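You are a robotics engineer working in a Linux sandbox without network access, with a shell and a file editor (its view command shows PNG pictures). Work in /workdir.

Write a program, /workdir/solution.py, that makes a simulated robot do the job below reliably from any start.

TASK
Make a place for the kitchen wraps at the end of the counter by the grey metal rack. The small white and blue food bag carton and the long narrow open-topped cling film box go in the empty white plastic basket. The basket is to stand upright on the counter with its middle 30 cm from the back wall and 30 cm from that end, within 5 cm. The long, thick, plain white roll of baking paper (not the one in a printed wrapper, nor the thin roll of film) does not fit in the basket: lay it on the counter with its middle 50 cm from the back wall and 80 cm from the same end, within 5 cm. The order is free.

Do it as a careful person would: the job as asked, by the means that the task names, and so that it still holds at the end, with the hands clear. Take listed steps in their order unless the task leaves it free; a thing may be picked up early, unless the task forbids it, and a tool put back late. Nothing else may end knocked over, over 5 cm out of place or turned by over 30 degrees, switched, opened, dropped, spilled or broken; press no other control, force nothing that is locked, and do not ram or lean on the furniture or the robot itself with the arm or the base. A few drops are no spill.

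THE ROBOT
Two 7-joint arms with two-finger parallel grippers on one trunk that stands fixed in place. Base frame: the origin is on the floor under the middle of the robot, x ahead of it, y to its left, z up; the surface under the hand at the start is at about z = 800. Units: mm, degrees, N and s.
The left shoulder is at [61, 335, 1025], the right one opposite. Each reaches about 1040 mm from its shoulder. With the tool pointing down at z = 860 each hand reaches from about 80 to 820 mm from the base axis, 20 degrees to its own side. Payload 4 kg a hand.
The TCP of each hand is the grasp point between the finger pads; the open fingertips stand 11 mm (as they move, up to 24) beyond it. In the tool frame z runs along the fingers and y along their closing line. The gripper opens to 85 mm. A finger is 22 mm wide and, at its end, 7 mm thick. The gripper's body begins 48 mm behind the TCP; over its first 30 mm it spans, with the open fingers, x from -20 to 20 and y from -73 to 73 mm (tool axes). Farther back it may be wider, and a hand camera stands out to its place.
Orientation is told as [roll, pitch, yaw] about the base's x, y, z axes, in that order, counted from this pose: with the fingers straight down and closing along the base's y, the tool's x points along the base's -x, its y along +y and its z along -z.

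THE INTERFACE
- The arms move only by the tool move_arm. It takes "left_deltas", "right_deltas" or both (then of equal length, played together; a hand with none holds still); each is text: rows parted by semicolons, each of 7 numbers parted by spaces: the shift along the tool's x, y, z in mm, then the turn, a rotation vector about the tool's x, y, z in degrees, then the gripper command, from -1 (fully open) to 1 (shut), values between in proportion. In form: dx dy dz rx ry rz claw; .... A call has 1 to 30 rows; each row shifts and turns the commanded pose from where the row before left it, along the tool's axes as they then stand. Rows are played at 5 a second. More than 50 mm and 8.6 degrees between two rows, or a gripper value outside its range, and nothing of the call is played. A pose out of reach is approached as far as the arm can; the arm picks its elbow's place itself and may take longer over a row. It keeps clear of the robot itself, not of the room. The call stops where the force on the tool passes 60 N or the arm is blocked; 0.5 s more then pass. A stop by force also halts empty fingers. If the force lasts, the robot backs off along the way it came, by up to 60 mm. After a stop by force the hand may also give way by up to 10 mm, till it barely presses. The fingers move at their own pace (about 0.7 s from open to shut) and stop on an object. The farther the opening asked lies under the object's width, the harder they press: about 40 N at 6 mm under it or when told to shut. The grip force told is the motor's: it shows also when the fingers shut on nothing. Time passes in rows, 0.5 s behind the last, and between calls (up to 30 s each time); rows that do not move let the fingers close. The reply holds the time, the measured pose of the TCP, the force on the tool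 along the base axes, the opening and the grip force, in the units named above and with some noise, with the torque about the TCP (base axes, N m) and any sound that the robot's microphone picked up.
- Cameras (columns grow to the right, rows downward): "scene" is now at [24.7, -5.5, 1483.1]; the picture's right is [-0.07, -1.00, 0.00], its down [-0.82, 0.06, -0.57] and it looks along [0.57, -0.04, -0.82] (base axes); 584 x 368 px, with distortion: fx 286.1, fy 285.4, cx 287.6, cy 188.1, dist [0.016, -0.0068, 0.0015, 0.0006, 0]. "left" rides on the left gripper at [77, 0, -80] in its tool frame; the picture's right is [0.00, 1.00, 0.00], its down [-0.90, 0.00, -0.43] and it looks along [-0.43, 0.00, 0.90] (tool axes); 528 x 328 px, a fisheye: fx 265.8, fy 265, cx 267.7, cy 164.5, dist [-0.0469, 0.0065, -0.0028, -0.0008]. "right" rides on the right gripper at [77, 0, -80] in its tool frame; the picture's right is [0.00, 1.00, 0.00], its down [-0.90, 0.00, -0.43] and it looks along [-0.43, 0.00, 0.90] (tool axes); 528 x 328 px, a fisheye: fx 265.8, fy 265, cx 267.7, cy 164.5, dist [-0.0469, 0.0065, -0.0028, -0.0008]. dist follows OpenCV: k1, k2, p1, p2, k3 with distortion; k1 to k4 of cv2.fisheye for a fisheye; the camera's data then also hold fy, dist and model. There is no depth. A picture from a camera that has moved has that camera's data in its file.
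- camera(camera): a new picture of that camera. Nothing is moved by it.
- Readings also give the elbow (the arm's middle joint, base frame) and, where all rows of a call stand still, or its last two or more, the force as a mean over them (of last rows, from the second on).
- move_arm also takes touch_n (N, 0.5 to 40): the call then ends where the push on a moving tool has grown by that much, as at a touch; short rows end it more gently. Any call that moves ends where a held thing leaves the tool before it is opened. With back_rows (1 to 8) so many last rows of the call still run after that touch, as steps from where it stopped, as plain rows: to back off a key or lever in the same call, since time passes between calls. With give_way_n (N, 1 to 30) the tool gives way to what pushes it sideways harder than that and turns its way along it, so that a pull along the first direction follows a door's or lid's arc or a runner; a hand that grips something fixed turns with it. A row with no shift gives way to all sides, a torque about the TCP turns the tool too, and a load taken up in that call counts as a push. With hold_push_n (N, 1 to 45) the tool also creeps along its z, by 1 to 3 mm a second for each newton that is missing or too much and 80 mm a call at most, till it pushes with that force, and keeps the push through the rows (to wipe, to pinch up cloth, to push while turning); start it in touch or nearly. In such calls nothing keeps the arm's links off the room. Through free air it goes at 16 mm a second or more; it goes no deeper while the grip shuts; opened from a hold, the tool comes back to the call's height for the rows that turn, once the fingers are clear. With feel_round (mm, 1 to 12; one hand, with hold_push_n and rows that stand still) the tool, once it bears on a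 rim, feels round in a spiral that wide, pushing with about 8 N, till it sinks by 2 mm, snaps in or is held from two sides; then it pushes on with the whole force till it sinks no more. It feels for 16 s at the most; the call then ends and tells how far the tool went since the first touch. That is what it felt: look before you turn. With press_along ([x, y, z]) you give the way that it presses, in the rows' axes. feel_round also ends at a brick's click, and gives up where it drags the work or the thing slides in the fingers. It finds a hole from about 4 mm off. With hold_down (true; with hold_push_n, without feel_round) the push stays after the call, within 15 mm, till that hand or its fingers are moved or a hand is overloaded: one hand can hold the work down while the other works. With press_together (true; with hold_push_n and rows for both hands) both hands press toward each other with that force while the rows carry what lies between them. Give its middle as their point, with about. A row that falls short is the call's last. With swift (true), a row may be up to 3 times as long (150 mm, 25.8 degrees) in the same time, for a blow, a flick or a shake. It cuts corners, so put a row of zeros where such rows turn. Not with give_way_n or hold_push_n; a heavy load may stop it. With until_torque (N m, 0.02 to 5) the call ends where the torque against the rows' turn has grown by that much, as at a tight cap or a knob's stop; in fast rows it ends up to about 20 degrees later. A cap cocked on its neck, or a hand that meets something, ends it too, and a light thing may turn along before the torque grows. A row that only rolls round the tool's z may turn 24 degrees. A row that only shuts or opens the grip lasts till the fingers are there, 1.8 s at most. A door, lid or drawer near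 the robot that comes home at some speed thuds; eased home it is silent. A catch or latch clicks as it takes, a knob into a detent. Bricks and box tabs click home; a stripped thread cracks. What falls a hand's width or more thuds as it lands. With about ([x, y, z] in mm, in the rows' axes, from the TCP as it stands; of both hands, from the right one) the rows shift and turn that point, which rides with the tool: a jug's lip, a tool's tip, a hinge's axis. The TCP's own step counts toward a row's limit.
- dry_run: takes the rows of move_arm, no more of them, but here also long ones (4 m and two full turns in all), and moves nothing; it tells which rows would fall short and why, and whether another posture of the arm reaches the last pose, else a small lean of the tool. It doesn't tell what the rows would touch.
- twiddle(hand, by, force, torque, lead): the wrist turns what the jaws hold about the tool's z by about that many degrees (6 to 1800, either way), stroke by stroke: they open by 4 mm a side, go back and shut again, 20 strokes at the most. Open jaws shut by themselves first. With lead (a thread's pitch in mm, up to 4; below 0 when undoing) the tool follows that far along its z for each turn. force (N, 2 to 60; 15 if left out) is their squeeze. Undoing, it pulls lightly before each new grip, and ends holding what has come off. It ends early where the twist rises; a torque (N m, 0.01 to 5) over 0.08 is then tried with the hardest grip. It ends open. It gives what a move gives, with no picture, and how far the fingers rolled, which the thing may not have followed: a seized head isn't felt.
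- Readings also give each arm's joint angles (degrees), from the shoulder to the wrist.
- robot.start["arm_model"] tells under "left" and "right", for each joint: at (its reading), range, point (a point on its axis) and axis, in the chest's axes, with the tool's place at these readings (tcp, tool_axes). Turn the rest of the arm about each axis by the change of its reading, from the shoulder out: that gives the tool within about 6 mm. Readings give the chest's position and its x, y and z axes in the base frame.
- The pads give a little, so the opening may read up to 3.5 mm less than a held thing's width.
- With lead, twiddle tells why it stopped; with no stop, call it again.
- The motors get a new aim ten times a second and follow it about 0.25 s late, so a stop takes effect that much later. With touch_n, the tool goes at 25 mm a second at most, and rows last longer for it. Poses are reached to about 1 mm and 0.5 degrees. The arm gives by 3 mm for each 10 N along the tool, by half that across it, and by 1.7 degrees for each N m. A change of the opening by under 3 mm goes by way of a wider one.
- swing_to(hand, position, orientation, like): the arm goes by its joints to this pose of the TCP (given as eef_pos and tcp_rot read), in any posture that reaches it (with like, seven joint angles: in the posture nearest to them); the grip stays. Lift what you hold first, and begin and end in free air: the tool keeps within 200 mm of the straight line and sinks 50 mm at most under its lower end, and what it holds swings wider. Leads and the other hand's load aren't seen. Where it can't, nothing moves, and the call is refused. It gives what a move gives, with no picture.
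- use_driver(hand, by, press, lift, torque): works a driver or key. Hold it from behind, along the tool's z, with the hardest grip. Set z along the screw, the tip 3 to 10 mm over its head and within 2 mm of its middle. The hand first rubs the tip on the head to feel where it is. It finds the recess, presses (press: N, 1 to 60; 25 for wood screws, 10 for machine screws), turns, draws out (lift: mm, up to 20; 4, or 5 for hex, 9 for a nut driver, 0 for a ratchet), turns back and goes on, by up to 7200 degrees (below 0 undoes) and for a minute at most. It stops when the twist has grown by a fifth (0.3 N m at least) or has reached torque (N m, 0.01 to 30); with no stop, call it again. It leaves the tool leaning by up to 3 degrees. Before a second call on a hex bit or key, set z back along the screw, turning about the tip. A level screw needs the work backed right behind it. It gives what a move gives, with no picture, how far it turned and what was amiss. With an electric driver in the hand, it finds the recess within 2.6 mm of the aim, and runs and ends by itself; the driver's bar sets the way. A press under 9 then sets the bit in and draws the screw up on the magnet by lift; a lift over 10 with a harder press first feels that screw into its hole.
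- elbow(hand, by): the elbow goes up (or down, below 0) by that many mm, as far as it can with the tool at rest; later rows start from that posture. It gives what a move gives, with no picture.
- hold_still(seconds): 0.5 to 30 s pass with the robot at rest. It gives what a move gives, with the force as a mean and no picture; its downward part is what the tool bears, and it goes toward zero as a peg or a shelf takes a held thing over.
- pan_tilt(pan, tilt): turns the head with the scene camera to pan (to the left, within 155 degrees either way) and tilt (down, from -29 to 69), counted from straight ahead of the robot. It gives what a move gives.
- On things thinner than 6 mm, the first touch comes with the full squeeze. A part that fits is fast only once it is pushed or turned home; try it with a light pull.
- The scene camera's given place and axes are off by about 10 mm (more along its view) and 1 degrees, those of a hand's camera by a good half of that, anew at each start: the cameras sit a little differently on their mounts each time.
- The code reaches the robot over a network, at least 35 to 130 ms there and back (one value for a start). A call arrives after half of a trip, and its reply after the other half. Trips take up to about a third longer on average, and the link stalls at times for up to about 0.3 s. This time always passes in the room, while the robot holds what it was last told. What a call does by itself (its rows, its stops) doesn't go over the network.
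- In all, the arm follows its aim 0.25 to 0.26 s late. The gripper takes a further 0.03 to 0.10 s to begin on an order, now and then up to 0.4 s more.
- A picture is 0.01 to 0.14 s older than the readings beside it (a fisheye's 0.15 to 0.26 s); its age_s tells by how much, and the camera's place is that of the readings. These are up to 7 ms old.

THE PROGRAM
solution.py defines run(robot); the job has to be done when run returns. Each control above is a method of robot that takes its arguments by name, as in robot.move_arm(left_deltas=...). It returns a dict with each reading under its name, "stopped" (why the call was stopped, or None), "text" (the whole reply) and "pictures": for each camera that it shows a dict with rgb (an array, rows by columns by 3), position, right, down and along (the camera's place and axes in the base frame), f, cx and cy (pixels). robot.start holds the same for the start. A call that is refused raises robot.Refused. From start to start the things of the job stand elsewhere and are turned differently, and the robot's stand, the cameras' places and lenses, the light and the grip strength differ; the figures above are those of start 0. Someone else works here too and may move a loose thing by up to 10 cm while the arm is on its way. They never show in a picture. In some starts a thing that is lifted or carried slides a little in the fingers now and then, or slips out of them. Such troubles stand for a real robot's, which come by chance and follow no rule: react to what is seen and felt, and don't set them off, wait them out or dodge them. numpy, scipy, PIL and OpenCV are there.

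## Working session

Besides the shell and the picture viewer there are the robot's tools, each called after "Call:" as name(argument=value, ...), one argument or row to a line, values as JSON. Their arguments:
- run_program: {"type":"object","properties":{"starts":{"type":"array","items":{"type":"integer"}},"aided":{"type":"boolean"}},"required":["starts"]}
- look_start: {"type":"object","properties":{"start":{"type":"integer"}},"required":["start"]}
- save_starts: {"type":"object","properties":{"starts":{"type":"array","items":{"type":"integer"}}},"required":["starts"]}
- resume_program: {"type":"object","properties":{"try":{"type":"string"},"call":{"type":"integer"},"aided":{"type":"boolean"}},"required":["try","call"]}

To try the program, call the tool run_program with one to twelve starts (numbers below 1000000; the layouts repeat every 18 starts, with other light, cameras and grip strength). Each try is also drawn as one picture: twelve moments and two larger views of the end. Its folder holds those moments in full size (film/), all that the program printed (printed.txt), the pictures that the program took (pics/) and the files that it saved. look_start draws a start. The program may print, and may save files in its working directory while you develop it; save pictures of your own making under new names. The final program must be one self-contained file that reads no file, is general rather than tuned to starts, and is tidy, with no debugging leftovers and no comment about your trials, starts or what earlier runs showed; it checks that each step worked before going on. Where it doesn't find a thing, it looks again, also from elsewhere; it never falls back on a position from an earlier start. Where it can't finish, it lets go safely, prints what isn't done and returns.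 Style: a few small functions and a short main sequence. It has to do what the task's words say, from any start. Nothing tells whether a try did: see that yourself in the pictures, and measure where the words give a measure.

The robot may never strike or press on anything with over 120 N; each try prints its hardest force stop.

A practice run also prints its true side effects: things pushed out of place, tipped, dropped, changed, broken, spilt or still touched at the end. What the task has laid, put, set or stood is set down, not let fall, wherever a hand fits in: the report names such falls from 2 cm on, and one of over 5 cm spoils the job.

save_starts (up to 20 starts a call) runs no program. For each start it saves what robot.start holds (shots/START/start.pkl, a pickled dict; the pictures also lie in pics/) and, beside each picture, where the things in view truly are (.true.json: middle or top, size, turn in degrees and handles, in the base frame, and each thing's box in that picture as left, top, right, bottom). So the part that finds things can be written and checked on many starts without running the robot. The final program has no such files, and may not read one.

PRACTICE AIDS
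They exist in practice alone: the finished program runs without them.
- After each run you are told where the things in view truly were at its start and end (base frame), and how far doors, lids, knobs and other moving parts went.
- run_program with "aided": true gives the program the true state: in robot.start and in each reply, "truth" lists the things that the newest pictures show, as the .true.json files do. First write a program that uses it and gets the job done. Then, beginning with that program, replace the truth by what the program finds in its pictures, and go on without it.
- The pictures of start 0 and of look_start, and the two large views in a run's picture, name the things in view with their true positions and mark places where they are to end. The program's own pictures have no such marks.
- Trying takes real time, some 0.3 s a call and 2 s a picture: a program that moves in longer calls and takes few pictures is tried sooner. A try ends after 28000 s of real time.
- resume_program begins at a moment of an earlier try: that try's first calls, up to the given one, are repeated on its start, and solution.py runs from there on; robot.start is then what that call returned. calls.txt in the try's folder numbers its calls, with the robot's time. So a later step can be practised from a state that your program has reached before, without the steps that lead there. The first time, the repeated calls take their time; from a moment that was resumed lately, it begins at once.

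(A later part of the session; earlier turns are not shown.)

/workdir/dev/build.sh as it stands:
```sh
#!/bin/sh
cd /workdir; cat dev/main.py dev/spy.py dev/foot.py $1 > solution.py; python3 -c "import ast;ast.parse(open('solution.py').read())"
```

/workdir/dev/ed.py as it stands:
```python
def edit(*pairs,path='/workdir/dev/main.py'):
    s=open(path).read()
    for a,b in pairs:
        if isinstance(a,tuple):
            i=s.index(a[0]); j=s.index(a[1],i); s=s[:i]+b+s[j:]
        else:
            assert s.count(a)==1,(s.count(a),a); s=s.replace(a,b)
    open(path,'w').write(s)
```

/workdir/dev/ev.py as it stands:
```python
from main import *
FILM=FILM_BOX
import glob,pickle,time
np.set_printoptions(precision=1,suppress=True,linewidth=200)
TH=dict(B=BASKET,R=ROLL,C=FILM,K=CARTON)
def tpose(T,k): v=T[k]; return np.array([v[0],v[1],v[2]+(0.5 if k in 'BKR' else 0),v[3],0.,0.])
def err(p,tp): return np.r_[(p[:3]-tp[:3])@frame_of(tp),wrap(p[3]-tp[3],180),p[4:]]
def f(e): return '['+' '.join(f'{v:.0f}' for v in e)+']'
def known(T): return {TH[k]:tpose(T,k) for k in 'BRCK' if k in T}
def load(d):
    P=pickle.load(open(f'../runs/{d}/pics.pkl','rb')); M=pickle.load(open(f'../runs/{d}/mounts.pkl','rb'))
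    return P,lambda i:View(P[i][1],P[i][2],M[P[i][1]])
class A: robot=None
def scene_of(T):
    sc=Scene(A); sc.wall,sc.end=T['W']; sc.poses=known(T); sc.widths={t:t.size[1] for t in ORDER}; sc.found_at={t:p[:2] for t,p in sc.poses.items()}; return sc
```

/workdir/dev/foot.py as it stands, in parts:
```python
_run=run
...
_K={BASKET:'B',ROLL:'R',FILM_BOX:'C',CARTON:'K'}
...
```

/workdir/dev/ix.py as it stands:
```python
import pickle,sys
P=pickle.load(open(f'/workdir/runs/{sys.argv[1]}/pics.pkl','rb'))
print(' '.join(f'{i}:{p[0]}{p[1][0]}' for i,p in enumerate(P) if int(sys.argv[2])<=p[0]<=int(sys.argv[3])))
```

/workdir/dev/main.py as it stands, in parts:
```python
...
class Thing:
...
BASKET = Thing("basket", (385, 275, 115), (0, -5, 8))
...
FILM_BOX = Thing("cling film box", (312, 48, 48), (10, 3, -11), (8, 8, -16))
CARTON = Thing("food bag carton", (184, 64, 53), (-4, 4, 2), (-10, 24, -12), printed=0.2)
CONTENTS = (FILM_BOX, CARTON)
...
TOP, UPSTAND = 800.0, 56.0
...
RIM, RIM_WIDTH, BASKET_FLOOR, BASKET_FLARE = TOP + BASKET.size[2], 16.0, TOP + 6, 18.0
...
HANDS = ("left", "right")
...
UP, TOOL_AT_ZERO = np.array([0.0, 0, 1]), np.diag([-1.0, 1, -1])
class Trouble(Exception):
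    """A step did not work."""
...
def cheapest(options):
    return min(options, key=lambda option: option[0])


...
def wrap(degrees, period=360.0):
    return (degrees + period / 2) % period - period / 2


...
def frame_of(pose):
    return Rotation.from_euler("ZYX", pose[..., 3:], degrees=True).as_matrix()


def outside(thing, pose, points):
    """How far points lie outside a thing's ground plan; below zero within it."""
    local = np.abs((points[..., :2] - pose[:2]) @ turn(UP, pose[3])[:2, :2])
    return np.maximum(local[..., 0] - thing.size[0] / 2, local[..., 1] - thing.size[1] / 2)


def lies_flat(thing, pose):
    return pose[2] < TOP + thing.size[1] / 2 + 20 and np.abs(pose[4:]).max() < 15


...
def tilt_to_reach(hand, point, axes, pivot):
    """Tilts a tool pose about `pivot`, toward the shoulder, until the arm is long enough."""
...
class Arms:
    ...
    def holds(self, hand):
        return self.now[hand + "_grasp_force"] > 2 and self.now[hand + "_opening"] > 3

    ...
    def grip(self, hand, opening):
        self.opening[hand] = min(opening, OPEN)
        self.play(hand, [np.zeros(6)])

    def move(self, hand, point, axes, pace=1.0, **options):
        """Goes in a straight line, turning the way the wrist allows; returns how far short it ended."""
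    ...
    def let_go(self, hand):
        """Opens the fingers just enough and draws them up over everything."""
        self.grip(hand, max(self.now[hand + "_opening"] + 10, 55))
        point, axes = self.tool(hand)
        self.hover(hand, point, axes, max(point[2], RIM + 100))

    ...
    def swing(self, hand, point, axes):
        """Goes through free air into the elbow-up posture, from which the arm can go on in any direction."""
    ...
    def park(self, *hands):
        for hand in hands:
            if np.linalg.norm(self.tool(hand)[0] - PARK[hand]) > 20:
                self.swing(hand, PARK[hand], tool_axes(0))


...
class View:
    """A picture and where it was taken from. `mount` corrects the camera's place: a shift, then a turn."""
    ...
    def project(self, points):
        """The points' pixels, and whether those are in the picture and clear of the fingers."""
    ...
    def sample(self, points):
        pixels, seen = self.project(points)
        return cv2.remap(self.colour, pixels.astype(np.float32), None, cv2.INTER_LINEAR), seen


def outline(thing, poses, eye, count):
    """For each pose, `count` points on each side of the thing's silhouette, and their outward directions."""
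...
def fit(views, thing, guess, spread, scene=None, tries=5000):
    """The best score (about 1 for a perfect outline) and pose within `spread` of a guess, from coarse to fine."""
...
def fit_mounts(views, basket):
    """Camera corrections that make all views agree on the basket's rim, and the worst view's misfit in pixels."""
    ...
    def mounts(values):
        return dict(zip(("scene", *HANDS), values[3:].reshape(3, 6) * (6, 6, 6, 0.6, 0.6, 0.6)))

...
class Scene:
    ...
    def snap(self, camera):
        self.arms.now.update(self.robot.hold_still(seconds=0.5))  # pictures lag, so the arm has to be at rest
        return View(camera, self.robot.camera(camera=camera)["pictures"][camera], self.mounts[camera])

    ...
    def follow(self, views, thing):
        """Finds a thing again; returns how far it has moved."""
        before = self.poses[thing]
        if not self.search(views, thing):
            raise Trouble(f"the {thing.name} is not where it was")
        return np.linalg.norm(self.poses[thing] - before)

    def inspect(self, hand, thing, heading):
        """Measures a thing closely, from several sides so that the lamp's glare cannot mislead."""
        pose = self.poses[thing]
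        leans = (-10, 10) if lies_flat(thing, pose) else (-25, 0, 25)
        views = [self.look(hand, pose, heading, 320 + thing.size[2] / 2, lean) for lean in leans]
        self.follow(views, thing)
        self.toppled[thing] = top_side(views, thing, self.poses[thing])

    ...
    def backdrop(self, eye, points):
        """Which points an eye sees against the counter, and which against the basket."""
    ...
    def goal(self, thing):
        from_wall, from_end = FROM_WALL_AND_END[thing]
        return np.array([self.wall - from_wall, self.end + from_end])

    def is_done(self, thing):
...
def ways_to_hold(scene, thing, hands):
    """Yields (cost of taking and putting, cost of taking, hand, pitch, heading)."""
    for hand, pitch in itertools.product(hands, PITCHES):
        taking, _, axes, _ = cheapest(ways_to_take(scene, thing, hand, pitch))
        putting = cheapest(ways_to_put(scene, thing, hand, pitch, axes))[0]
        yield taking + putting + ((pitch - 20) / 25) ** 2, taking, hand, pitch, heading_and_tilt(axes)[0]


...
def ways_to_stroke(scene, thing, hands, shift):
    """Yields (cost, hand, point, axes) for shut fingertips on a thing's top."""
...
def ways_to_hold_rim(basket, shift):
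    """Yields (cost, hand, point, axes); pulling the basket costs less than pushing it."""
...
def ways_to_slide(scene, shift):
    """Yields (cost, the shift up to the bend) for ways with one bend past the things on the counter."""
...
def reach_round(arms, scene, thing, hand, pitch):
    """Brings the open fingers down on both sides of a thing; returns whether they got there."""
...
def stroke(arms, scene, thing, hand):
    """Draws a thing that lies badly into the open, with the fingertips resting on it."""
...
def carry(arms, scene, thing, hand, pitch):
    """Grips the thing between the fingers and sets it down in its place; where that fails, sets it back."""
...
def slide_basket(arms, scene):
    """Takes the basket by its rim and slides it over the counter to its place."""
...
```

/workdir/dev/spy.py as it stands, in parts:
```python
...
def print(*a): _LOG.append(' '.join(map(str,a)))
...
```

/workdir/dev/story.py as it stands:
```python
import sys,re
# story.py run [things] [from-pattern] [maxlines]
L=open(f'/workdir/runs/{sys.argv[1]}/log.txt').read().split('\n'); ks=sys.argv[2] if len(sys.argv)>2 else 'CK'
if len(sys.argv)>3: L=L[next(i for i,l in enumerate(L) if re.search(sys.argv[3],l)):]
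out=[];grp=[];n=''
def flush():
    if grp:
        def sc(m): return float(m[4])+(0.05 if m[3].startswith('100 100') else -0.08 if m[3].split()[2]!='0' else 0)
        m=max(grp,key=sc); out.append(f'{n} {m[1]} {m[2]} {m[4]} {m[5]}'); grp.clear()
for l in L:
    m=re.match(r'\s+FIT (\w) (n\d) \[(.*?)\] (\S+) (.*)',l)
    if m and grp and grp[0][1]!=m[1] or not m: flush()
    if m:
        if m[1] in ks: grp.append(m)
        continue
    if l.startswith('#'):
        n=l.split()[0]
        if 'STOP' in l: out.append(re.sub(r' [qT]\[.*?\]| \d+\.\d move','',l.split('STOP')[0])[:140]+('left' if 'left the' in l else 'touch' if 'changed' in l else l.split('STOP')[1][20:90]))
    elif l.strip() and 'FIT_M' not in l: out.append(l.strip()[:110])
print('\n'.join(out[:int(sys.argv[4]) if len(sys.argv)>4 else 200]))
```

Call:
run_program(
  starts=[0],
  aided=true,
)

```text
start 0: the program ran to its end; ended at 80 s after 49 calls; force stops 0; side effects: none; picture: runs/026_start0/film.png
truly, at the start (base frame, mm): food bag carton middle [759.0, -47.0, 826.0], turned 89.0 degrees; white basket top [448.0, -108.0, 804.0], turned 0.0 degrees; cling film box middle [441.0, 444.0, 824.0], turned 19.0 degrees; white basket middle [448.0, -108.0, 857.0], turned 0.0 degrees; counter end top [680.0, -450.0, 800.0], turned -90.0 degrees; unwrapped baking paper roll middle [751.0, 160.0, 825.0], turned -25.0 degrees; black counter top [610.0, 440.0, 800.0], turned -90.0 degrees
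truly, at the end (base frame, mm): food bag carton middle [759.0, -47.0, 826.0], turned 89.0 degrees; white basket top [448.0, -108.0, 804.0], turned 0.0 degrees; cling film box middle [424.0, 489.0, 824.0], turned 21.0 degrees; white basket middle [448.0, -108.0, 857.0], turned 0.0 degrees; counter end top [680.0, -450.0, 800.0], turned -90.0 degrees; unwrapped baking paper roll middle [751.0, 160.0, 825.0], turned -25.0 degrees; black counter top [610.0, 440.0, 800.0], turned -90.0 degrees; large folded baking paper sheet middle [447.0, 750.0, 800.0], its own corners [[368.0, 570.0, 800.0], [368.0, 570.0, 800.0], [367.0, 930.0, 800.0], [367.0, 930.0, 800.0]], 52% lying open; kitchen scale tare button middle [678.0, 341.0, 819.0], slid to -0.0 (shut 0.0, open 2.0); kettle switch middle [703.0, 683.0, 838.0], turned to 0.0 degrees (shut 0.0, open 14.0); kitchen scale middle [761.0, 400.0, 809.0], turned -87.0 degrees; kettle middle [800.0, 707.0, 914.0], turned -90.0 degrees
truly, parts that move: kitchen scale tare button slides from 0 (shut) to 2 (open) mm: -0 at the start, -0 to -0 on the way, -0 at the end; kettle switch turns from 0 (shut) to 14 (open) degrees: 0 at the start, 0 to 0 on the way, 0 at the end; right wide cupboard door turns from 0 (shut) to 108 (open) degrees: 0 at the start, 0 to 0 on the way, 0 at the end; kettle lid turns from 0 (shut) to 82 (open) degrees: -0 at the start, -0 to -0 on the way, -0 at the end
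| 4 0 0 (0, 1) z 852.9 838.0 [-0.8, -1.0, 0.0] tilt 0 moved [-0 42 0] (20, 0) | 4 0 -14 (0, 1) z 871.8 864.0 [-0.1, -1.3, 0.6] tilt 26 moved [0 0 0] (20, 0) | 4 90 14 (0, -1) z 872.1 862.7 [0.2, 0.8, -0.5] tilt 30 moved [-0 -1 0] (20, 0) | 8 0 14 (0, -1) z 872.2 851.6 [-0.9, 1.1, 3.4] tilt 35 moved [0 -17 0] (21, 0) | 4 0 0 (1, 0) z 852.1 833.3 [-0.5, -0.3, -0.2] tilt 0 moved [0 0 0] (21, 0) | 8 90 0 (-1, 0) z 851.3 826.7 [2.6, 1.2, 7.3] tilt 0 moved [-1 0 0] (21, 0) | 8 90 -14 (0, 1) z 872.1 853.8 [-0.3, -1.1, 0.1] tilt 0 moved [0 23 0] (21, 0) t=80 cpu=0
```

```bash
cd /workdir/dev; cp main.py main_v17.py; python3 - <<'E'
from ed import edit
edit(
(('def top_side','def rim_pixels'),'''def top_side(views, thing, pose):
    """The way that the top of a toppled box faces, told from its upper face; None if it is upright.

    The film box is printed low on its sides, and its open top shows a dark gap at each end.
    The carton is printed along its top, and high on its sides toward one end.
    """
    if thing not in CONTENTS or not lies_flat(thing, pose):
        return None
    shares = np.stack(np.meshgrid(np.linspace(-0.48, 0.48, 80), np.linspace(-0.4, 0.4, 24), 0.5), -1)[:, :, 0]
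    ink = gap = 0
    for view in views:
        colour, seen = view.sample(pose[:3] + shares * thing.size @ frame_of(pose).T)
        tint, brightness = colour[..., 1] - colour[..., 0], colour[..., 1].max(0)
        ink = np.maximum(ink, np.clip(20 * (tint - np.quantile(tint, 0.35) - 0.07), 0, 1) * seen)
        gap = max(gap, np.ptp(brightness[:10]), np.ptp(brightness[-10:]))
    along, across, _ = np.average(shares.reshape(-1, 3), 0, ink.ravel() + 1e-6)
    plain = ink.mean() < 0.015
    if (plain or abs(along) < 0.15) if thing is CARTON else (plain and gap > 0.3):
        return None
    return frame_of(pose)[:, 1] * np.copysign(1, across if thing is CARTON else -across)


'''),
('''    for course, length in itertools.product(range(0, 360, 45), (25, 45, 65, 90)):
''','''    courses = (90, 270) if thing is FILM_BOX else range(0, 360, 45)
    for course, length in itertools.product(courses, (25, 45, 65, 90)):
'''),
('''    """Yields (cost, hand, point, axes) for shut fingertips on a thing's top."""
    pose = scene.poses[thing]
    for hand, spin, pitch, side in itertools.product(hands, range(0, 360, 90), (0, 20, 40), (0, -14, 14)):
''','''    """Yields (cost, hand, point, axes) for shut fingertips on a thing's top, or dipping into the open film box."""
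    pose, sides = scene.poses[thing], (0,) if thing is FILM_BOX else (0, -14, 14)
    for hand, spin, pitch, side in itertools.product(hands, range(0, 360, 90), (0, 20, 40), sides):
'''),
('''    if not 2 < arms.move(hand, point - 20 * UP, axes, pace=0.05, touch_n=2) < 38:
''','''    short = arms.move(hand, point - 20 * UP, axes, pace=0.05, touch_n=2)
    if short > 38 or (short < 2 and thing is not FILM_BOX):
'''),
(('def fetch','def attempt'),'''def slide_basket(arms, scene, goal):
    """Takes the basket by its rim and slides it over the counter."""
    def still_to_go():
        return np.r_[goal - scene.poses[BASKET][:2], 0]

    heading = wrap(scene.poses[BASKET][3], 180)
    scene.inspect("right", BASKET, heading)
    cost, hand, point, axes = cheapest(ways_to_hold_rim(scene.poses[BASKET], still_to_go()))
    arms.park(*set(HANDS) - {hand})
    arms.swing(hand, *tilt_to_reach(hand, point - 130 * axes[:, 2], axes, point))
    arms.opening[hand] = 55
    if cost == np.inf or arms.move(hand, point - 60 * axes[:, 2], axes) > 10 or arms.move(hand, point, axes, touch_n=6) > 8:
        raise Trouble("the fingers did not get round the basket's rim")
    arms.grip(hand, 0)
    if not arms.holds(hand):
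        raise Trouble("the fingers missed the basket's rim")
    scene.follow([scene.snap(hand), scene.snap("scene")], BASKET)
    shift = still_to_go()
    for way in (3 * UP, cheapest(ways_to_slide(scene, shift))[1] + 3 * UP, shift + 3 * UP, shift):
        if arms.move(hand, point + way, axes, pace=0.4) > 20 or not arms.holds(hand):
            raise Trouble("the basket did not follow the hand")
    arms.let_go(hand)
    scene.set_down.add(BASKET)
    for thing in [BASKET, *filter(scene.is_done, CONTENTS)]:
        scene.poses[thing][:3] += shift
    scene.inspect("right", BASKET, heading)


def free(arms, scene, thing, hand):
    """Makes room round a thing that lies badly; the film box tips when drawn, so the basket makes way for it."""
    pose, basket = scene.poses[thing], scene.poses[BASKET]
    if thing is FILM_BOX and lies_flat(thing, pose) and pose[1] > basket[1] and -25 < outside(BASKET, basket, pose) < 70:
        arms.let_go(hand)
        slide_basket(arms, scene, basket[:2] + (scene.goal(BASKET) - basket[:2]) * (0.1, 0.25))
    else:
        stroke(arms, scene, thing, hand)


def fetch(arms, scene, thing):
    """Looks at a thing closely, then carries it to its place or, if it lies badly, frees it."""
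    cost, _, hand, _, heading = cheapest(ways_to_hold(scene, thing, HANDS))
    if cost == np.inf:
        cost, hand, *_ = cheapest(ways_to_stroke(scene, thing, HANDS, 0))
        heading = wrap(scene.poses[thing][3], 180)
    if cost == np.inf:
        raise Trouble(f"the {thing.name} is out of reach")
    scene.inspect(hand, thing, heading)
    if not scene.is_done(thing):
        cost, taking, _, pitch, _ = cheapest(ways_to_hold(scene, thing, [hand]))
        if cost < np.inf and taking < 8 and reach_round(arms, scene, thing, hand, pitch):
            carry(arms, scene, thing, hand, pitch)
        else:
            free(arms, scene, thing, hand)


'''),
('            slide_basket(arms, scene)\n','            slide_basket(arms, scene, scene.goal(BASKET))\n'),
)
E
cat > flip.py <<'E'

def test(robot):
    """Development only: turns each box upside down first, to practise the recovery."""
    old=top_side; left={FILM_BOX:2,CARTON:2}
    def fake(views,thing,pose):
        r=old(views,thing,pose)
        if thing in left:
            tilt=robot.T[_K[thing]][4]
            if tilt>150: left[thing]=0
            if left[thing]: return frame_of(pose)[:,1] if r is None else -r
        return r
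    globals()['top_side']=fake
    _run(robot)
E
./build.sh dev/flip.py
```

```text
(no output)
```

Call:
run_program(
  starts=[9],
  aided=true,
)

```text
start 9: the program ran to its end; ended at 4212 s after 1659 calls; force stops 0; side effects: none; picture: runs/027_start9/film.png
truly, at the start (base frame, mm): food bag carton middle [634.0, -38.0, 826.0], turned 172.0 degrees; white basket top [352.0, -62.0, 804.0], turned -90.0 degrees; cling film box middle [298.0, 360.0, 824.0], turned -136.0 degrees; white basket middle [352.0, -62.0, 857.0], turned -90.0 degrees; counter end top [630.0, -450.0, 800.0], turned -90.0 degrees; unwrapped baking paper roll middle [460.0, 192.0, 825.0], turned 1.0 degrees; black counter top [560.0, 440.0, 800.0], turned -90.0 degrees; carton flap middle [542.0, -26.0, 824.0], turned to 0.0 degrees (shut 0.0, open 170.0); kitchen scale tare button middle [645.0, 340.0, 819.0], slid to -0.0 (shut 0.0, open 2.0)
truly, at the end (base frame, mm): food bag carton middle [534.0, -602.0, 826.0], turned 179.0 degrees; white basket top [644.0, -404.0, 804.0], turned -91.0 degrees; cling film box middle [380.0, 430.0, 824.0], turned -47.0 degrees; white basket middle [644.0, -404.0, 857.0], turned -91.0 degrees; counter end top [630.0, -450.0, 800.0], turned -90.0 degrees; unwrapped baking paper roll middle [454.0, 118.0, 826.0], turned 1.0 degrees; black counter top [560.0, 440.0, 800.0], turned -90.0 degrees; carton flap middle [441.0, -601.0, 824.0], turned to 0.0 degrees (shut 0.0, open 170.0); large folded baking paper sheet middle [397.0, 750.0, 800.0], its own corners [[318.0, 570.0, 800.0], [318.0, 570.0, 800.0], [317.0, 930.0, 800.0], [317.0, 930.0, 800.0]], 52% lying open
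truly, parts that move: carton flap turns from 0 (shut) to 170 (open) degrees: 0 at the start, 0 to 0.1 on the way, 0 at the end; kitchen scale tare button slides from 0 (shut) to 2 (open) mm: -0 at the start, -0 to -0 on the way, -0 at the end; right wide cupboard door turns from 0 (shut) to 108 (open) degrees: 0 at the start, 0 to 0 on the way, 0 at the end; kettle switch turns from 0 (shut) to 14 (open) degrees: 0 at the start, 0 to 0 on the way, 0 at the end; kettle lid turns from 0 (shut) to 82 (open) degrees: -0 at the start, -0 to -0 on the way, -0 at the end; second drawer slides from 0 (shut) to 595 (open) mm: 0 at the start, 0 to 0 on the way, 0 at the end; third drawer slides from 0 (shut) to 595 (open) mm: 0 at the start, 0 to 0 on the way, 0 at the end; end cupboard door turns from 0 (shut) to 108 (open) degrees: 0 at the start, 0 to 0 on the way, 0 at the end
Looking again: the cling film box has moved. Looking again: the cling film box has moved. Looking again: the cling film box has moved. Looking again: the food bag carton has moved. Looking again: the food bag carton has moved. Looking again: the cling film box has moved. Looking again: the food bag carton has moved. Looking again: the food bag carton has moved. Looking again: the food bag carton has moved. Looking again: the cling film box has moved. Looking again: the food bag carton has moved. Looking again: the food bag carton has moved. Looking again: the food bag carton has moved. Looking again: the fingers did not get round the basket's rim. Looking again: the baking paper roll slipped out. Looking again: the fingertips did not land on the cling film box. Not in place: cling film box, food bag carton. t=4212 cpu=1258
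```

```bash
cd /workdir/dev; python3 story.py 027_start9 CK '^#40' 400 | grep -v " n5 " | cut -c1-120 | head -90
```

```text
FIND_CORNER 935.0 -682.0 (950.0, -700.0)
#76 C n2 0.83 [307 377 819 44 -1 -3] err[-18 -6 -5 0]
TOP_SIDE C None true tilt 0
BELOW C 0.26 40
Looking again: the cling film box has moved.
#122 C n2 0.83 [307 377 820 45 -1 -2] err[-19 -6 -4 1]
TOP_SIDE C None true tilt 0
BELOW C 0.99 44
REACH_ROUND (('left', 10), np.True_)
#131 l p[290 378 839] r[60 5 149] F[1.0 0.4 -0.6] o47.9 g20.6 C(301, 361, 836, -40, 60, 68) touch
#134 l p[295 384 847] r[61 5 148] F[-0.1 -1.1 1.3] o54.0 g0.0 C(296, 356, 834, -41, 39, 67) left
#144 C n2 0.67 [260 349 824 319 0 0] err[-22 -8 0 0]
TOP_SIDE C None true tilt 0
#183 C n2 0.53 [432 726 824 -92 0 0] err[-139 389 0 -51]
TOP_SIDE C [-10 0 -0] true tilt 0
BELOW C 0.06 44
Looking again: the cling film box has moved.
#244 K n2 1.07 [612 -41 826 -7 0 0] err[21 6 0 1]
TOP_SIDE K None true tilt 0
BELOW K 0.79 78
REACH_ROUND (('right', 10), np.True_)
#258 r p[487 -330 849] r[-60 5 -169] F[-0.1 0.2 2.1] o63.2 g5.1 K(502, -310, 841, -159, 60, 82) touch
#271 K n2 1.11 [491 -346 832 20 0 0] edge err[22 3 0 -0]
TOP_SIDE K [3 -9 -0] true tilt 90
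#312 C n3 0.58 [348 -121 830 -91 0 0] err[353 -305 6 -50]
TOP_SIDE C None true tilt 0
BELOW C 0.08 33
Looking again: the cling film box has moved.
#373 K n2 1.13 [489 -345 832 20 0 0] edge err[22 1 0 -0]
TOP_SIDE K [3 -9 -0] true tilt 90
BELOW K 0.63 78
REACH_ROUND (('right', 10), np.True_)
#389 r p[485 -332 843] r[-61 5 -169] F[-0.5 0.0 1.3] o52.5 g5.5 K(503, -317, 839, -160, 150, 78) touch
#402 K n2 1.11 [490 -357 826 21 0 0] err[22 3 0 0]
TOP_SIDE K [4 -9 -0] true tilt 180
#456 K n2 1.12 [492 -359 826 21 0 0] err[22 5 0 0]
TOP_SIDE K [4 -9 -0] true tilt 180
BELOW K 0.71 77
REACH_ROUND (('right', 10), np.True_)
#470 r p[484 -431 847] r[60 5 168] F[-0.2 -0.1 2.1] o62.9 g5.9 K(499, -448, 841, 158, 120, 82) touch
#483 K n2 1.11 [485 -427 832 339 0 0] edge err[21 8 0 0]
TOP_SIDE K [-4 -9 -0] true tilt 90
#537 K n2 1.11 [485 -424 832 339 0 0] edge err[22 6 0 0]
TOP_SIDE K [-4 -9 -0] true tilt 90
BELOW K 0.78 77
REACH_ROUND (('right', 10), np.True_)
#552 r p[486 -431 841] r[60 5 169] F[0.6 0.7 0.6] o53.1 g4.0 K(505, -443, 839, 161, 29, 77) touch
#565 K n2 1.07 [488 -414 826 340 0 0] err[21 8 0 0]
TOP_SIDE K None true tilt 0
#622 K n3 1.11 [489 -411 826 341 0 0] err[22 5 0 1]
TOP_SIDE K None true tilt 0
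BELOW K 0.44 79
Looking again: the food bag carton has moved.
#685 K n3 1.10 [489 -411 826 341 0 0] err[22 5 0 1]
TOP_SIDE K None true tilt 0
BELOW K 0.45 79
Looking again: the food bag carton has moved.
#714 C n2 0.64 [352 724 828 91 -1 17] err[-199 335 4 -48]
TOP_SIDE C None true tilt 0
BELOW C -0.10 44
Looking again: the cling film box has moved.
#778 K n3 1.10 [489 -411 826 341 0 0] err[21 4 0 1]
TOP_SIDE K None true tilt 0
BELOW K 0.43 78
Looking again: the food bag carton has moved.
#841 K n3 1.10 [489 -410 826 341 0 0] err[21 4 0 1]
TOP_SIDE K None true tilt 0
BELOW K 0.43 78
Looking again: the food bag carton has moved.
#904 K n3 1.11 [489 -411 826 341 0 0] err[22 4 0 1]
TOP_SIDE K None true tilt 0
BELOW K 0.43 78
Looking again: the food bag carton has moved.
#965 C n2 0.52 [432 726 824 88 0 0] err[-139 389 0 -51]
TOP_SIDE C [10 -0 -0] true tilt 0
BELOW C 0.03 44
Looking again: the cling film box has moved.
#1029 K n3 1.11 [489 -410 826 341 0 0] err[22 4 0 1]
TOP_SIDE K None true tilt 0
BELOW K 0.43 78
Looking again: the food bag carton has moved.
#1092 K n3 1.10 [489 -411 826 341 0 0] err[21 4 0 1]
TOP_SIDE K None true tilt 0
BELOW K 0.43 79
Looking again: the food bag carton has moved.
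#1155 K n3 1.11 [489 -411 826 341 0 0] err[21 4 0 1]
TOP_SIDE K None true tilt 0
BELOW K 0.45 77
Looking again: the food bag carton has moved.
TOP_SIDE B None true tilt 0
```

```bash
cd /workdir/dev; grep -nE "FIT_M|FIT B|FIND|B\(" ../runs/027_start9/log.txt | head -24 | sed -E 's/ q\[[^]]*\].*g0\.[0-9]//' | cut -c1-230; python3 ix.py 027_start9 0 80; grep -h "FIT_M" ../runs/0{13,14,16,24}*/log.txt | cut -c1-200
```

```text
6:   FIT B n1 [400 700 25 100 0 0] 0.96 [356 -42 842 -90 0 0] err[-20 4 -15 0]
20:   FIT B n1 [60 60 35 6 3 0] 0.96 [356 -42 841 -90 -0 0] err[-20 4 -16 0]
21:   FIT B n1 [60 60 35 6 3 0] 0.73 [352 -69 856 -90 0 0] err[7 -0 -1 -0]
22:   FIT B n1 [60 60 35 6 3 0] 0.64 [358 -18 853 -91 -1 0] err[-44 6 -4 -1]
23:   FIT B n1 [60 60 35 6 3 0] 0.72 [356 -66 863 -90 -0 0] err[4 4 6 -0]
24:   FIT B n1 [60 60 35 6 3 0] 0.62 [353 -17 860 -90 -1 0] err[-45 1 3 -0]
25:   FIT_MOUNTS 1.03 {'scene': [-6.4, 7.6, -28.1, 0.5, 0.7, 0.6], 'left': [6.1, 28.5, -2.9, 0.0, -1.3, -0.6], 'right': [7.0, 30.7, 4.8, 0.5, -0.8, -0.4]}
30:   FIT B n1 [400 700 25 100 0 0] 0.96 [359 -45 842 -89 0 0] err[-17 7 -15 1]
44:   FIT B n1 [60 60 35 6 3 0] 0.96 [359 -45 841 -90 -0 0] err[-17 7 -16 0]
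45:   FIT B n1 [60 60 35 6 3 0] 0.66 [350 -69 859 -90 2 0] err[7 -2 2 -0]
46:   FIT B n1 [60 60 35 6 3 0] 0.63 [358 -20 855 -91 -0 0] err[-42 6 -2 -1]
47:   FIT B n1 [60 60 35 6 3 0] 0.66 [354 -67 862 -90 1 0] err[5 2 5 -0]
48:   FIT B n1 [60 60 35 6 3 0] 0.64 [354 -20 861 -91 -0 0] err[-42 2 4 -1]
49:   FIT_MOUNTS 0.73 {'scene': [-2.6, 8.1, -29.2, 0.3, 0.7, 0.7], 'left': [8.3, 23.9, -2.0, -0.4, -0.8, -0.4], 'right': [14.0, 27.5, 4.7, 0.2, -1.0, -0.4]}
68:   FIND_CORNER 935.0 -682.0 (950.0, -700.0)
72:   FIT B n1 [400 700 25 100 0 0] 0.96 [338 -44 862 -91 0 0] err[-18 -14 5 -1]
86:   FIT B n5 [370 650 0 100 0 0] 0.52 [337 -45 858 90 0 0] err[-17 -15 0 -0]
121:   FIT B n1 [400 700 25 100 0 0] 0.96 [339 -44 861 90 0 0] err[-18 -13 4 -0]
136:   FIT B n5 [180 180 0 100 0 0] 0.67 [337 -43 858 90 0 0] err[-19 -15 0 -0]
151:   FIT B n1 [400 700 25 100 0 0] 0.96 [339 -44 861 89 0 0] err[-18 -13 4 -1]
165:   FIT B n5 [180 180 0 100 0 0] 0.54 [336 -45 858 90 0 0] err[-17 -16 0 -0]
221:   FIT B n1 [400 700 25 100 0 0] 0.96 [338 -44 862 90 0 0] err[-18 -14 5 -0]
235:   FIT B n5 [180 180 0 100 0 0] 0.51 [337 -45 858 90 0 0] err[-17 -15 0 -0]
250:   FIT B n1 [400 700 25 100 0 0] 0.96 [338 -44 862 -91 0 0] err[-18 -14 5 -1]
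0:0s 1:0r 2:0l 3:5s 4:8l 5:11l 6:15r 7:18r 8:22s 9:25l 10:28l 11:32r 12:35r 13:38r 14:41r 15:44r 16:47r 17:50r 18:53r 19:56s 20:59l 21:62l 22:66r 23:69r 24:73l 25:76l 26:80l
   FIT_MOUNTS 0.20 {'scene': [4.0, 1.5, -18.5, -0.6, -0.3, 0.0], 'left': [8.1, -6.7, 2.1, 0.0, 0.0, -0.2], 'right': [1.5, -2.8, -8.1, -0.0, -0.3, 0.2]}
   FIT_MOUNTS 0.20 {'scene': [-0.4, 14.6, 1.1, 0.4, 0.3, -0.5], 'left': [6.0, -0.7, 3.2, -0.6, 0.2, -1.1], 'right': [-0.7, 1.5, -4.0, 0.7, 0.3, 0.3]}
   FIT_MOUNTS 0.21 {'scene': [4.7, 4.8, -12.7, -0.4, 0.0, 1.3], 'left': [2.7, 0.8, 10.1, 0.2, 0.2, -0.1], 'right': [3.9, -0.1, -7.9, 0.4, 0.1, -0.0]}
   FIT_MOUNTS 0.34 {'scene': [-9.9, -25.8, 11.7, -1.8, 0.5, 0.5], 'left': [3.3, 6.0, 1.2, 0.1, -0.3, -0.5], 'right': [-1.0, -3.4, 1.6, 0.0, 0.0, -0.1]}
   FIT_MOUNTS 0.26 {'scene': [4.1, -3.3, -3.7, -0.9, -0.3, -0.4], 'left': [-2.7, -1.2, -6.2, 0.2, 0.3, 0.3], 'right': [-0.4, 2.1, 3.3, -0.2, 0.4, 0.2]}
   FIT_MOUNTS 0.47 {'scene': [-4.4, -44.0, 6.0, -2.6, -0.7, 0.2], 'left': [-3.5, 4.6, 6.7, 0.3, 0.6, -0.3], 'right': [-1.8, 0.2, 1.5, 0.3, 0.1, -0.2]}
   FIT_MOUNTS 0.20 {'scene': [5.6, 2.2, -2.3, 0.1, 0.4, 0.1], 'left': [2.8, -0.8, 4.1, 0.0, 0.2, -0.2], 'right': [0.0, 5.4, -5.1, 0.2, 0.3, -0.0]}
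   FIT_MOUNTS 0.32 {'scene': [-0.2, -14.0, -5.2, -0.9, -0.9, 0.1], 'left': [2.2, 2.7, 3.6, 0.2, -0.8, 0.7], 'right': [2.2, -1.5, -8.8, -0.3, 0.6, -0.2]}
   FIT_MOUNTS 0.21 {'scene': [-6.9, -8.3, -0.7, 0.3, 0.0, 0.2], 'left': [-0.4, 2.9, 5.1, -0.3, 0.3, -0.1], 'right': [2.2, -4.1, 0.9, 0.2, -0.6, -0.3]}
   FIT_MOUNTS 0.26 {'scene': [-6.1, -12.6, 18.4, -1.4, 0.0, 0.2], 'left': [7.6, 0.2, -10.2, 0.8, -0.5, -0.0], 'right': [1.1, -2.5, -10.9, 0.1, 0.6, -0.2]}
   FIT_MOUNTS 1.01 {'scene': [-6.7, 8.5, -28.2, 0.6, 0.7, 0.5], 'left': [5.9, 27.6, -2.6, -0.1, -1.2, -0.6], 'right': [6.1, 29.6, 4.9, 0.3, -0.7, -0.5]}
   FIT_MOUNTS 0.75 {'scene': [-2.2, 8.0, -29.1, 0.3, 0.6, 0.6], 'left': [11.8, 24.2, -2.8, -0.4, -1.3, -0.7], 'right': [14.4, 27.1, 4.7, 0.2, -1.1, -0.5]}
   FIT_MOUNTS 0.34 {'scene': [0.1, -13.2, -5.2, -0.9, -0.9, 0.1], 'left': [2.7, 1.8, 3.8, 0.1, -0.9, 0.7], 'right': [1.6, -1.9, -8.9, -0.3, 0.7, -0.2]}
   FIT_MOUNTS 0.26 {'scene': [-6.0, -12.3, 18.4, -1.4, -0.0, 0.1], 'left': [7.4, -0.4, -10.1, 0.7, -0.5, -0.1], 'right': [1.3, -1.9, -11.0, 0.2, 0.6, -0.3]}
```

```bash
cd /workdir/dev; cat > t32.py <<'E'
from ev import *
import sys
d=sys.argv[1]; P=pickle.load(open(f'../runs/{d}/pics.pkl','rb'))[:14]; ims=[]
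for i in range(3,9):
    v=View(P[i][1],P[i][2],np.zeros(6)); im=np.ascontiguousarray(np.asarray(P[i][2]['rgb'],np.uint8)[:,:,::-1])
    for px in v.project(outline(BASKET,tpose(P[i][3],'B')[None],v.eye,24)[0][0])[0]: cv2.circle(im,tuple(px.round().astype(int).tolist()),1,(0,0,255),-1)
    ims.append(cv2.resize(im,(528,328))); print(P[i][0],P[i][2].get('age_s'),np.round(v.eye),end='; ')
cv2.imwrite('/tmp/a.png',np.vstack([np.hstack(ims[:3]),np.hstack(ims[3:])]))
E
python3 t32.py 016_start9; sed -n 7,19p ../runs/027_start9/log.txt | cut -c1-150
```

```text
5 0.041 [  28.    0. 1487.]; 8 0.241 [ 356.  -42. 1237.]; 11 0.235 [ 356.  -42. 1237.]; 15 0.197 [ 358.  -42. 1238.]; 18 0.198 [ 358.  -42. 1237.]; 22 0.029 [  26.  -22. 1487.]; #6 19.2 swin l p[338 -11 1132] r[-0 25 120] q[25 0 -22 96 -6 60 15] F[-0.6 -0.1 -0.3] T[-0.03 0.00 0.03] o84.9 g0.1 
#7 20.2 hold 
#8 20.2 came left 
#9 27.4 swin l p[338 -74 1132] r[-0 25 -120] q[78 37 27 46 7 111 -112] F[-0.1 -0.2 0.2] T[0.02 -0.01 -0.02] o84.9 g0.2 
#10 28.4 hold 
#11 28.4 came left 
#12 37.5 swin l p[260 600 1150] r[0 -0 -180] q[-45 3 9 84 -0 93 54] F[0.6 1.0 -0.3] T[0.01 0.03 0.00] o84.9 g0.0 
#13 46.6 swin r p[338 -11 1132] r[-0 25 120] q[64 23 1 66 21 104 -121] F[-0.2 0.3 0.5] T[-0.01 0.02 -0.04] o85.5 g0.1 
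#14 47.7 hold 
#15 47.7 came right 
#16 56.0 swin r p[338 -74 1132] r[0 25 -120] q[38 -8 4 103 -11 62 28] F[-0.2 0.0 0.6] T[0.01 -0.04 0.01] o85.5 g0.0 
#17 57.0 hold 
#18 57.0 came right 
```

View /tmp/a.png

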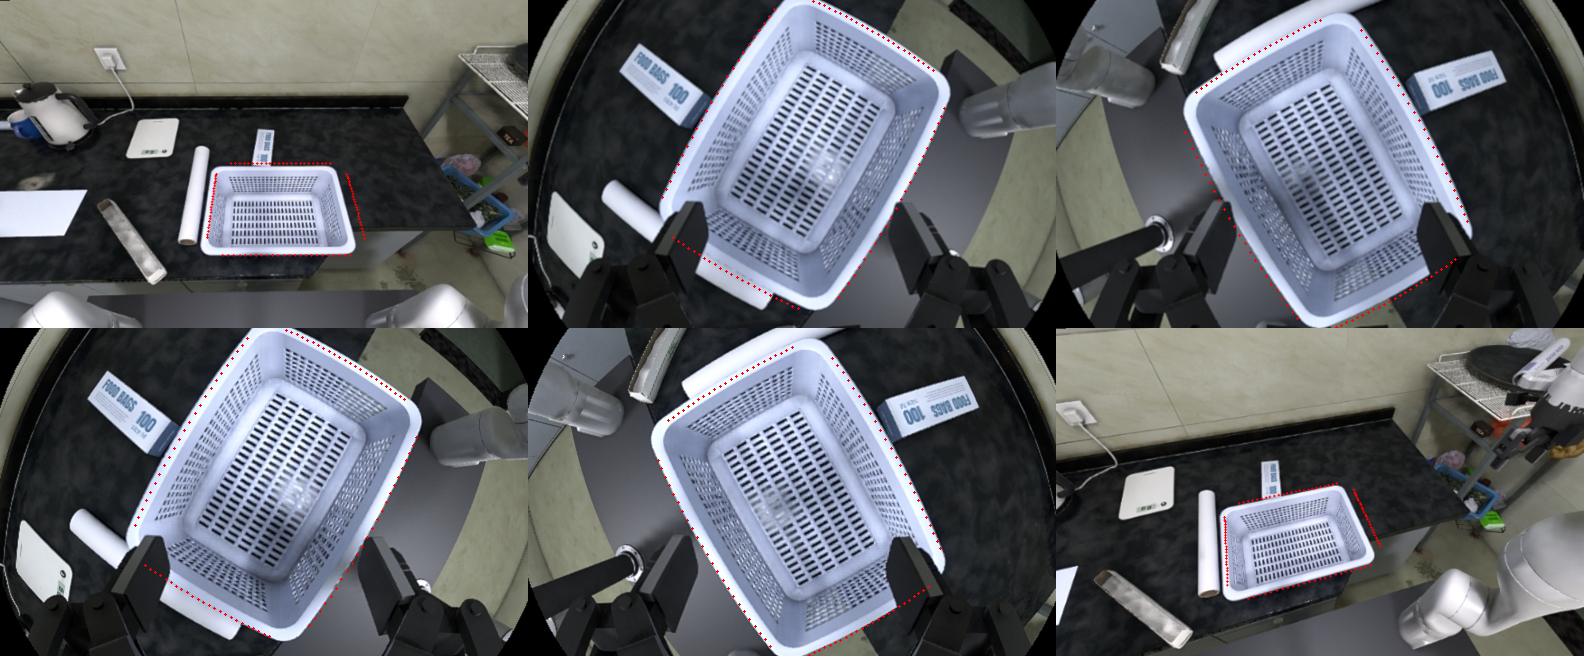

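```bash
cd /workdir/dev; cat > mkcal.py <<'E'
import pickle,os,sys
out=pickle.load(open('cal.pkl','rb')) if os.path.exists('cal.pkl') and len(sys.argv)>1 else {}
for d in sorted(os.listdir('../runs')):
    s=d.split('start')[-1]
    if not os.path.exists(f'../runs/{d}/mounts.pkl') or d.startswith('027') or (len(sys.argv)>1 and d<sys.argv[1]): continue
    P=pickle.load(open(f'../runs/{d}/pics.pkl','rb'))
    if [p[1][0] for p in P[3:8]]==list('sllrr') and 'B' in P[7][3]: out[s]=P[3:15]
pickle.dump(out,open('cal.pkl','wb')); print(list(out))
E
python3 mkcal.py; cat > t33.py <<'E'
from ev import *
C=pickle.load(open('cal.pkl','rb'))
for s,i in (('9',2),('9',1),('4',1),('7',1)):
    p=C[s][i]; v=View(p[1],p[2],np.zeros(6)); sc,pose=fit([v],BASKET,tpose(p[3],'B'),(15,15,15,2,0,0),tries=500)
    (e,),(o,)=outline(BASKET,pose[None],v.eye,24); off=np.array([-44,-36,-28,-24,-20,-16,-12,-8,-4,4,10,20])
    col,seen=v.sample(e[:,None]+off[:,None]*o[:,None]); print(s,i,round(sc,2),off)
    for k in range(4):
        m=seen[k*24:k*24+24].all(1); c=np.median(col[k*24:k*24+24][m],0) if m.any() else np.zeros((12,4))
        print('  ',m.sum(),'G',f(np.exp(c[:,1])),'B-R',f(100*(c[:,2]-c[:,0])))
E
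python3 t33.py
```

```text
['19', '3', '6', '8', '0', '2', '29', '34', '1', '4', '5', '10', '12', '7', '9']
9 2 0.61 [-44 -36 -28 -24 -20 -16 -12  -8  -4   4  10  20]
   7 G [139 142 157 156 156 179 198 198 194 112 112 114] B-R [21 25 26 26 26 22 20 20 18 -8 -9 -9]
   24 G [159 148 177 178 178 217 252 251 244 232 241 236] B-R [24 27 26 26 26 18 10 10 13 11 10 10]
   20 G [177 171 187 205 204 209 239 236 227 52 45 42] B-R [23 24 23 22 22 21 15 15 18 23 16 17]
   16 G [137 134 136 138 139 165 225 239 232 92 91 91] B-R [30 28 30 29 28 24 19 16 10 13 11 10]
9 1 0.74 [-44 -36 -28 -24 -20 -16 -12  -8  -4   4  10  20]
   19 G [160 168 182 182 183 227 253 250 236 108 101 96] B-R [24 25 26 25 25 16 10 11 11 -5 -9 -10]
   13 G [139 142 161 160 164 188 230 232 224 190 201 204] B-R [30 30 26 27 26 23 18 18 19 15 13 12]
   23 G [181 178 204 212 213 226 249 246 238 48 44 45] B-R [23 24 23 23 22 18 12 13 15 24 16 13]
   15 G [151 139 142 145 145 193 237 249 250 96 98 99] B-R [27 27 28 29 29 22 16 11 10 13 10 10]
4 1 0.81 [-44 -36 -28 -24 -20 -16 -12  -8  -4   4  10  20]
   24 G [142 130 162 163 163 202 238 239 229 95 101 107] B-R [20 20 19 19 19 15 12 12 12 -15 -16 -17]
   12 G [123 127 153 154 157 193 207 204 186 39 37 36] B-R [21 21 21 20 20 15 14 14 13 10 9 5]
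   20 G [171 163 193 198 199 228 239 230 213 43 41 40] B-R [18 17 16 16 16 13 12 14 14 8 7 5]
   14 G [132 131 132 134 134 164 213 225 232 85 87 87] B-R [20 19 23 24 24 19 14 13 13 4 3 3]
7 1 0.8 [-44 -36 -28 -24 -20 -16 -12  -8  -4   4  10  20]
   24 G [128 118 141 141 140 159 192 193 190 35 39 38] B-R [14 9 14 14 14 12 9 9 8 5 1 -1]
   9 G [92 92 115 116 115 150 178 176 173 31 36 35] B-R [15 15 15 14 15 11 9 9 8 4 2 -0]
   21 G [145 123 164 169 171 177 193 187 180 31 30 29] B-R [12 13 12 11 11 10 8 8 8 1 -2 -3]
   18 G [101 97 101 101 102 161 180 188 194 41 32 37] B-R [17 17 17 17 16 10 8 8 6 0 2 -3]
```

```bash
cd /workdir/dev; for d in 013_start0 014_start1 014_start3 014_start4 014_start5 014_start8 014_start34 015_start1 023_start1 024_start7 024_start10; do echo $d $(stat -c %y ../runs/$d/log.txt | cut -c12-19) $(tail -1 ../runs/$d/calls.txt) $(grep -o 'cpu=.*' ../runs/$d/printed.txt); done
cat > t34.py <<'E'
from ev import *
C=pickle.load(open('cal.pkl','rb'))
for s,P in C.items():
    T=P[4][3]; tp=tpose(T,'B'); vs=[View(p[1],p[2],np.zeros(6)) for p in P[:5]]; t=time.time()
    sc,b=fit(vs[:1],BASKET,(600, 0, (TOP + RIM) / 2, 0, 0, 0), (400, 700, 25, 100, 0, 0), tries=100000); b[2]=(TOP+RIM)/2; t=time.time()-t
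    M,mis=fit_mounts(vs,b)
    o=[fit([v],BASKET,tp,(50,50,0,5,0,0)) for v in (vs[0],vs[1],vs[4])]
    print(s,f'{sc:.2f} mis {mis:.2f}',*[f'{a:.2f}'+f((p-tp)[:2]) for a,p in o],f(M['left'][:3]),f(M['right'][:3]),f'{t:.1f}s')
E
python3 t34.py; python3 - <<'E'
from ed import edit
edit(
('BASKET = Thing("basket", (385, 275, 115), (0, -5, 8))','BASKET = Thing("basket", (385, 275, 115), (0, -5, 8), (9, 0, -3))'),
('''    on_basket: tuple = (0, 0, 0)  # and from the basket
''','''    on_basket: tuple = (0, 0, 0)  # and from the inside of the basket
'''),
(('        contrast = step @ np.float32(thing.on_counter)','        shown = shown +'),'''        contrast = np.tanh(step @ np.float32(thing.on_counter))
        if thing is BASKET:
            step = (inner - view.sample(edge - (RIM_WIDTH + gap) * out)[0])[..., :3]
            contrast = (contrast + np.tanh(step @ np.float32(thing.on_basket))) / 2
        else:
            on_counter, on_basket = scene.backdrop(view.eye, edge)
            seen &= on_counter | on_basket
            contrast = np.where(on_basket, np.tanh(step @ np.float32(thing.on_basket)), contrast)
        if thing.printed:
            contrast += thing.printed * np.tanh(20 * view.sample(edge - 20 * out)[0][..., 3].mean(1, keepdims=True) - 1)
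        votes = votes + (contrast * seen).reshape(-1, 4, count).sum(2)
'''),
('''    return pixels, along[:, ::-1] * (1, -1) / np.linalg.norm(along, axis=1, keepdims=True) * seen.all(1)[:, None]
''','''    distinct = seen.all(1) & (colour[:, 0, 2] - colour[:, -1, 2] > 0.25)
    return pixels, along[:, ::-1] * (1, -1) / np.linalg.norm(along, axis=1, keepdims=True) * distinct[:, None]
'''))
E
echo; python3 t34.py
```

```text
013_start0 15:46:13 172 345.7 s swing_to cpu=28
014_start1 16:15:53 515 1071.4 s swing_to cpu=138
014_start3 15:58:30 171 339.7 s swing_to cpu=29
014_start4 16:06:51 332 682.6 s swing_to cpu=85
014_start5 15:58:39 171 340.8 s swing_to cpu=42
014_start8 15:58:51 178 351.1 s swing_to cpu=22
014_start34 16:00:43 207 428.3 s swing_to cpu=45
015_start1 16:35:34 268 593.4 s swing_to cpu=78
023_start1 21:46:29 179 397.1 s move_arm cpu=48
024_start7 22:15:42 265 536.5 s swing_to cpu=67
024_start10 22:59:30 986 2227.7 s swing_to cpu=349
19 0.85 mis 0.39 0.89[1 -1] 0.82[1 -0] 0.77[-0 0] [-8 8 -9] [-4 -6 -7] 0.4s
3 0.99 mis 0.20 0.97[0 1] 0.72[0 1] 0.83[-0 0] [3 1 10] [4 -0 -8] 0.4s
6 0.94 mis 0.51 0.93[1 -1] 0.79[1 -2] 0.73[0 -0] [-9 2 -9] [5 1 -7] 0.4s
8 0.99 mis 0.20 0.98[1 1] 0.76[1 0] 0.73[-0 1] [3 -1 4] [0 5 -5] 0.4s
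0 0.90 mis 0.21 0.89[2 1] 0.72[1 -0] 0.73[-0 0] [8 -7 2] [1 -3 -8] 0.4s
2 0.97 mis 0.36 0.97[1 1] 0.80[-0 1] 0.82[0 1] [2 -1 -8] [2 2 -5] 0.4s
29 0.88 mis 0.40 0.87[-2 -0] 0.66[-2 -0] 0.70[-3 1] [5 5 -4] [4 -8 -13] 0.4s
34 0.94 mis 0.36 0.95[-0 0] 0.84[0 -2] 0.81[0 1] [3 6 1] [-1 -3 2] 0.4s
1 0.86 mis 0.20 0.87[-0 -0] 0.82[0 -1] 0.79[-1 -1] [5 -0 3] [0 1 -4] 0.4s
4 0.92 mis 0.27 0.92[1 -1] 0.81[0 0] 0.78[1 0] [-3 -1 -6] [-0 2 3] 0.4s
5 0.93 mis 0.30 0.95[0 1] 0.78[-0 1] 0.83[-0 1] [-4 4 7] [-2 0 2] 0.4s
10 0.88 mis 0.34 0.88[-1 0] 0.70[-1 1] 0.77[-0 1] [3 2 4] [2 -2 -9] 0.4s
12 0.94 mis 0.24 0.94[-1 -1] 0.73[-2 -1] 0.76[-1 0] [-1 3 5] [3 -3 1] 0.4s
7 0.97 mis 0.26 0.97[-0 0] 0.81[-0 -2] 0.83[-1 1] [7 -0 -10] [1 -2 -11] 0.4s
9 0.96 mis 0.85 0.95[-11 19] 0.73[-12 18] 0.60[-11 20] [8 28 -3] [6 29 5] 0.4s

19 0.79 mis 0.33 0.69[-0 -0] 0.75[-1 0] 0.74[-1 -1] [-8 8 -9] [-3 -6 -7] 0.5s
3 0.82 mis 0.20 0.65[1 -1] 0.65[-1 1] 0.77[-1 -0] [3 1 10] [4 -0 -8] 0.5s
6 0.79 mis 0.31 0.71[-0 -0] 0.71[-1 0] 0.67[-1 0] [-9 3 -9] [4 1 -7] 0.5s
8 0.86 mis 0.19 0.70[1 1] 0.69[-1 1] 0.69[-1 0] [3 -1 4] [0 6 -5] 0.5s
0 0.81 mis 0.20 0.69[0 0] 0.68[-1 -0] 0.69[-1 1] [8 -7 2] [1 -3 -8] 0.5s
2 0.80 mis 0.33 0.70[1 1] 0.76[-1 1] 0.77[-1 -0] [2 -0 -8] [2 2 -5] 0.4s
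29 0.77 mis 0.18 0.66[-1 0] 0.67[-1 0] 0.67[-2 0] [6 2 -4] [3 -9 -13] 0.5s
34 0.87 mis 0.22 0.82[-1 -0] 0.77[-2 -0] 0.71[-2 -1] [3 6 1] [-1 -3 2] 0.4s
1 0.82 mis 0.19 0.77[-2 -0] 0.76[-2 -1] 0.75[-2 -1] [5 0 3] [0 1 -4] 0.4s
4 0.85 mis 0.28 0.69[1 -0] 0.75[-1 1] 0.73[-1 -1] [-2 -1 -6] [-0 2 3] 0.4s
5 0.72 mis 0.30 0.73[-0 4] 0.74[-1 1] 0.77[-2 0] [-4 4 7] [-2 0 2] 0.4s
10 0.83 mis 0.19 0.77[-1 0] 0.67[-2 0] 0.74[-1 -0] [2 2 4] [2 -2 -9] 0.4s
12 0.82 mis 0.19 0.69[2 -1] 0.67[-2 -1] 0.64[-2 -1] [-1 2 5] [3 -3 1] 0.4s
7 0.84 mis 0.21 0.68[3 -0] 0.72[-1 0] 0.70[-2 0] [7 -1 -10] [1 -2 -11] 0.4s
9 0.72 mis 0.16 0.67[-0 0] 0.71[-2 0] 0.62[-1 1] [1 4 -2] [2 6 6] 0.4s
```

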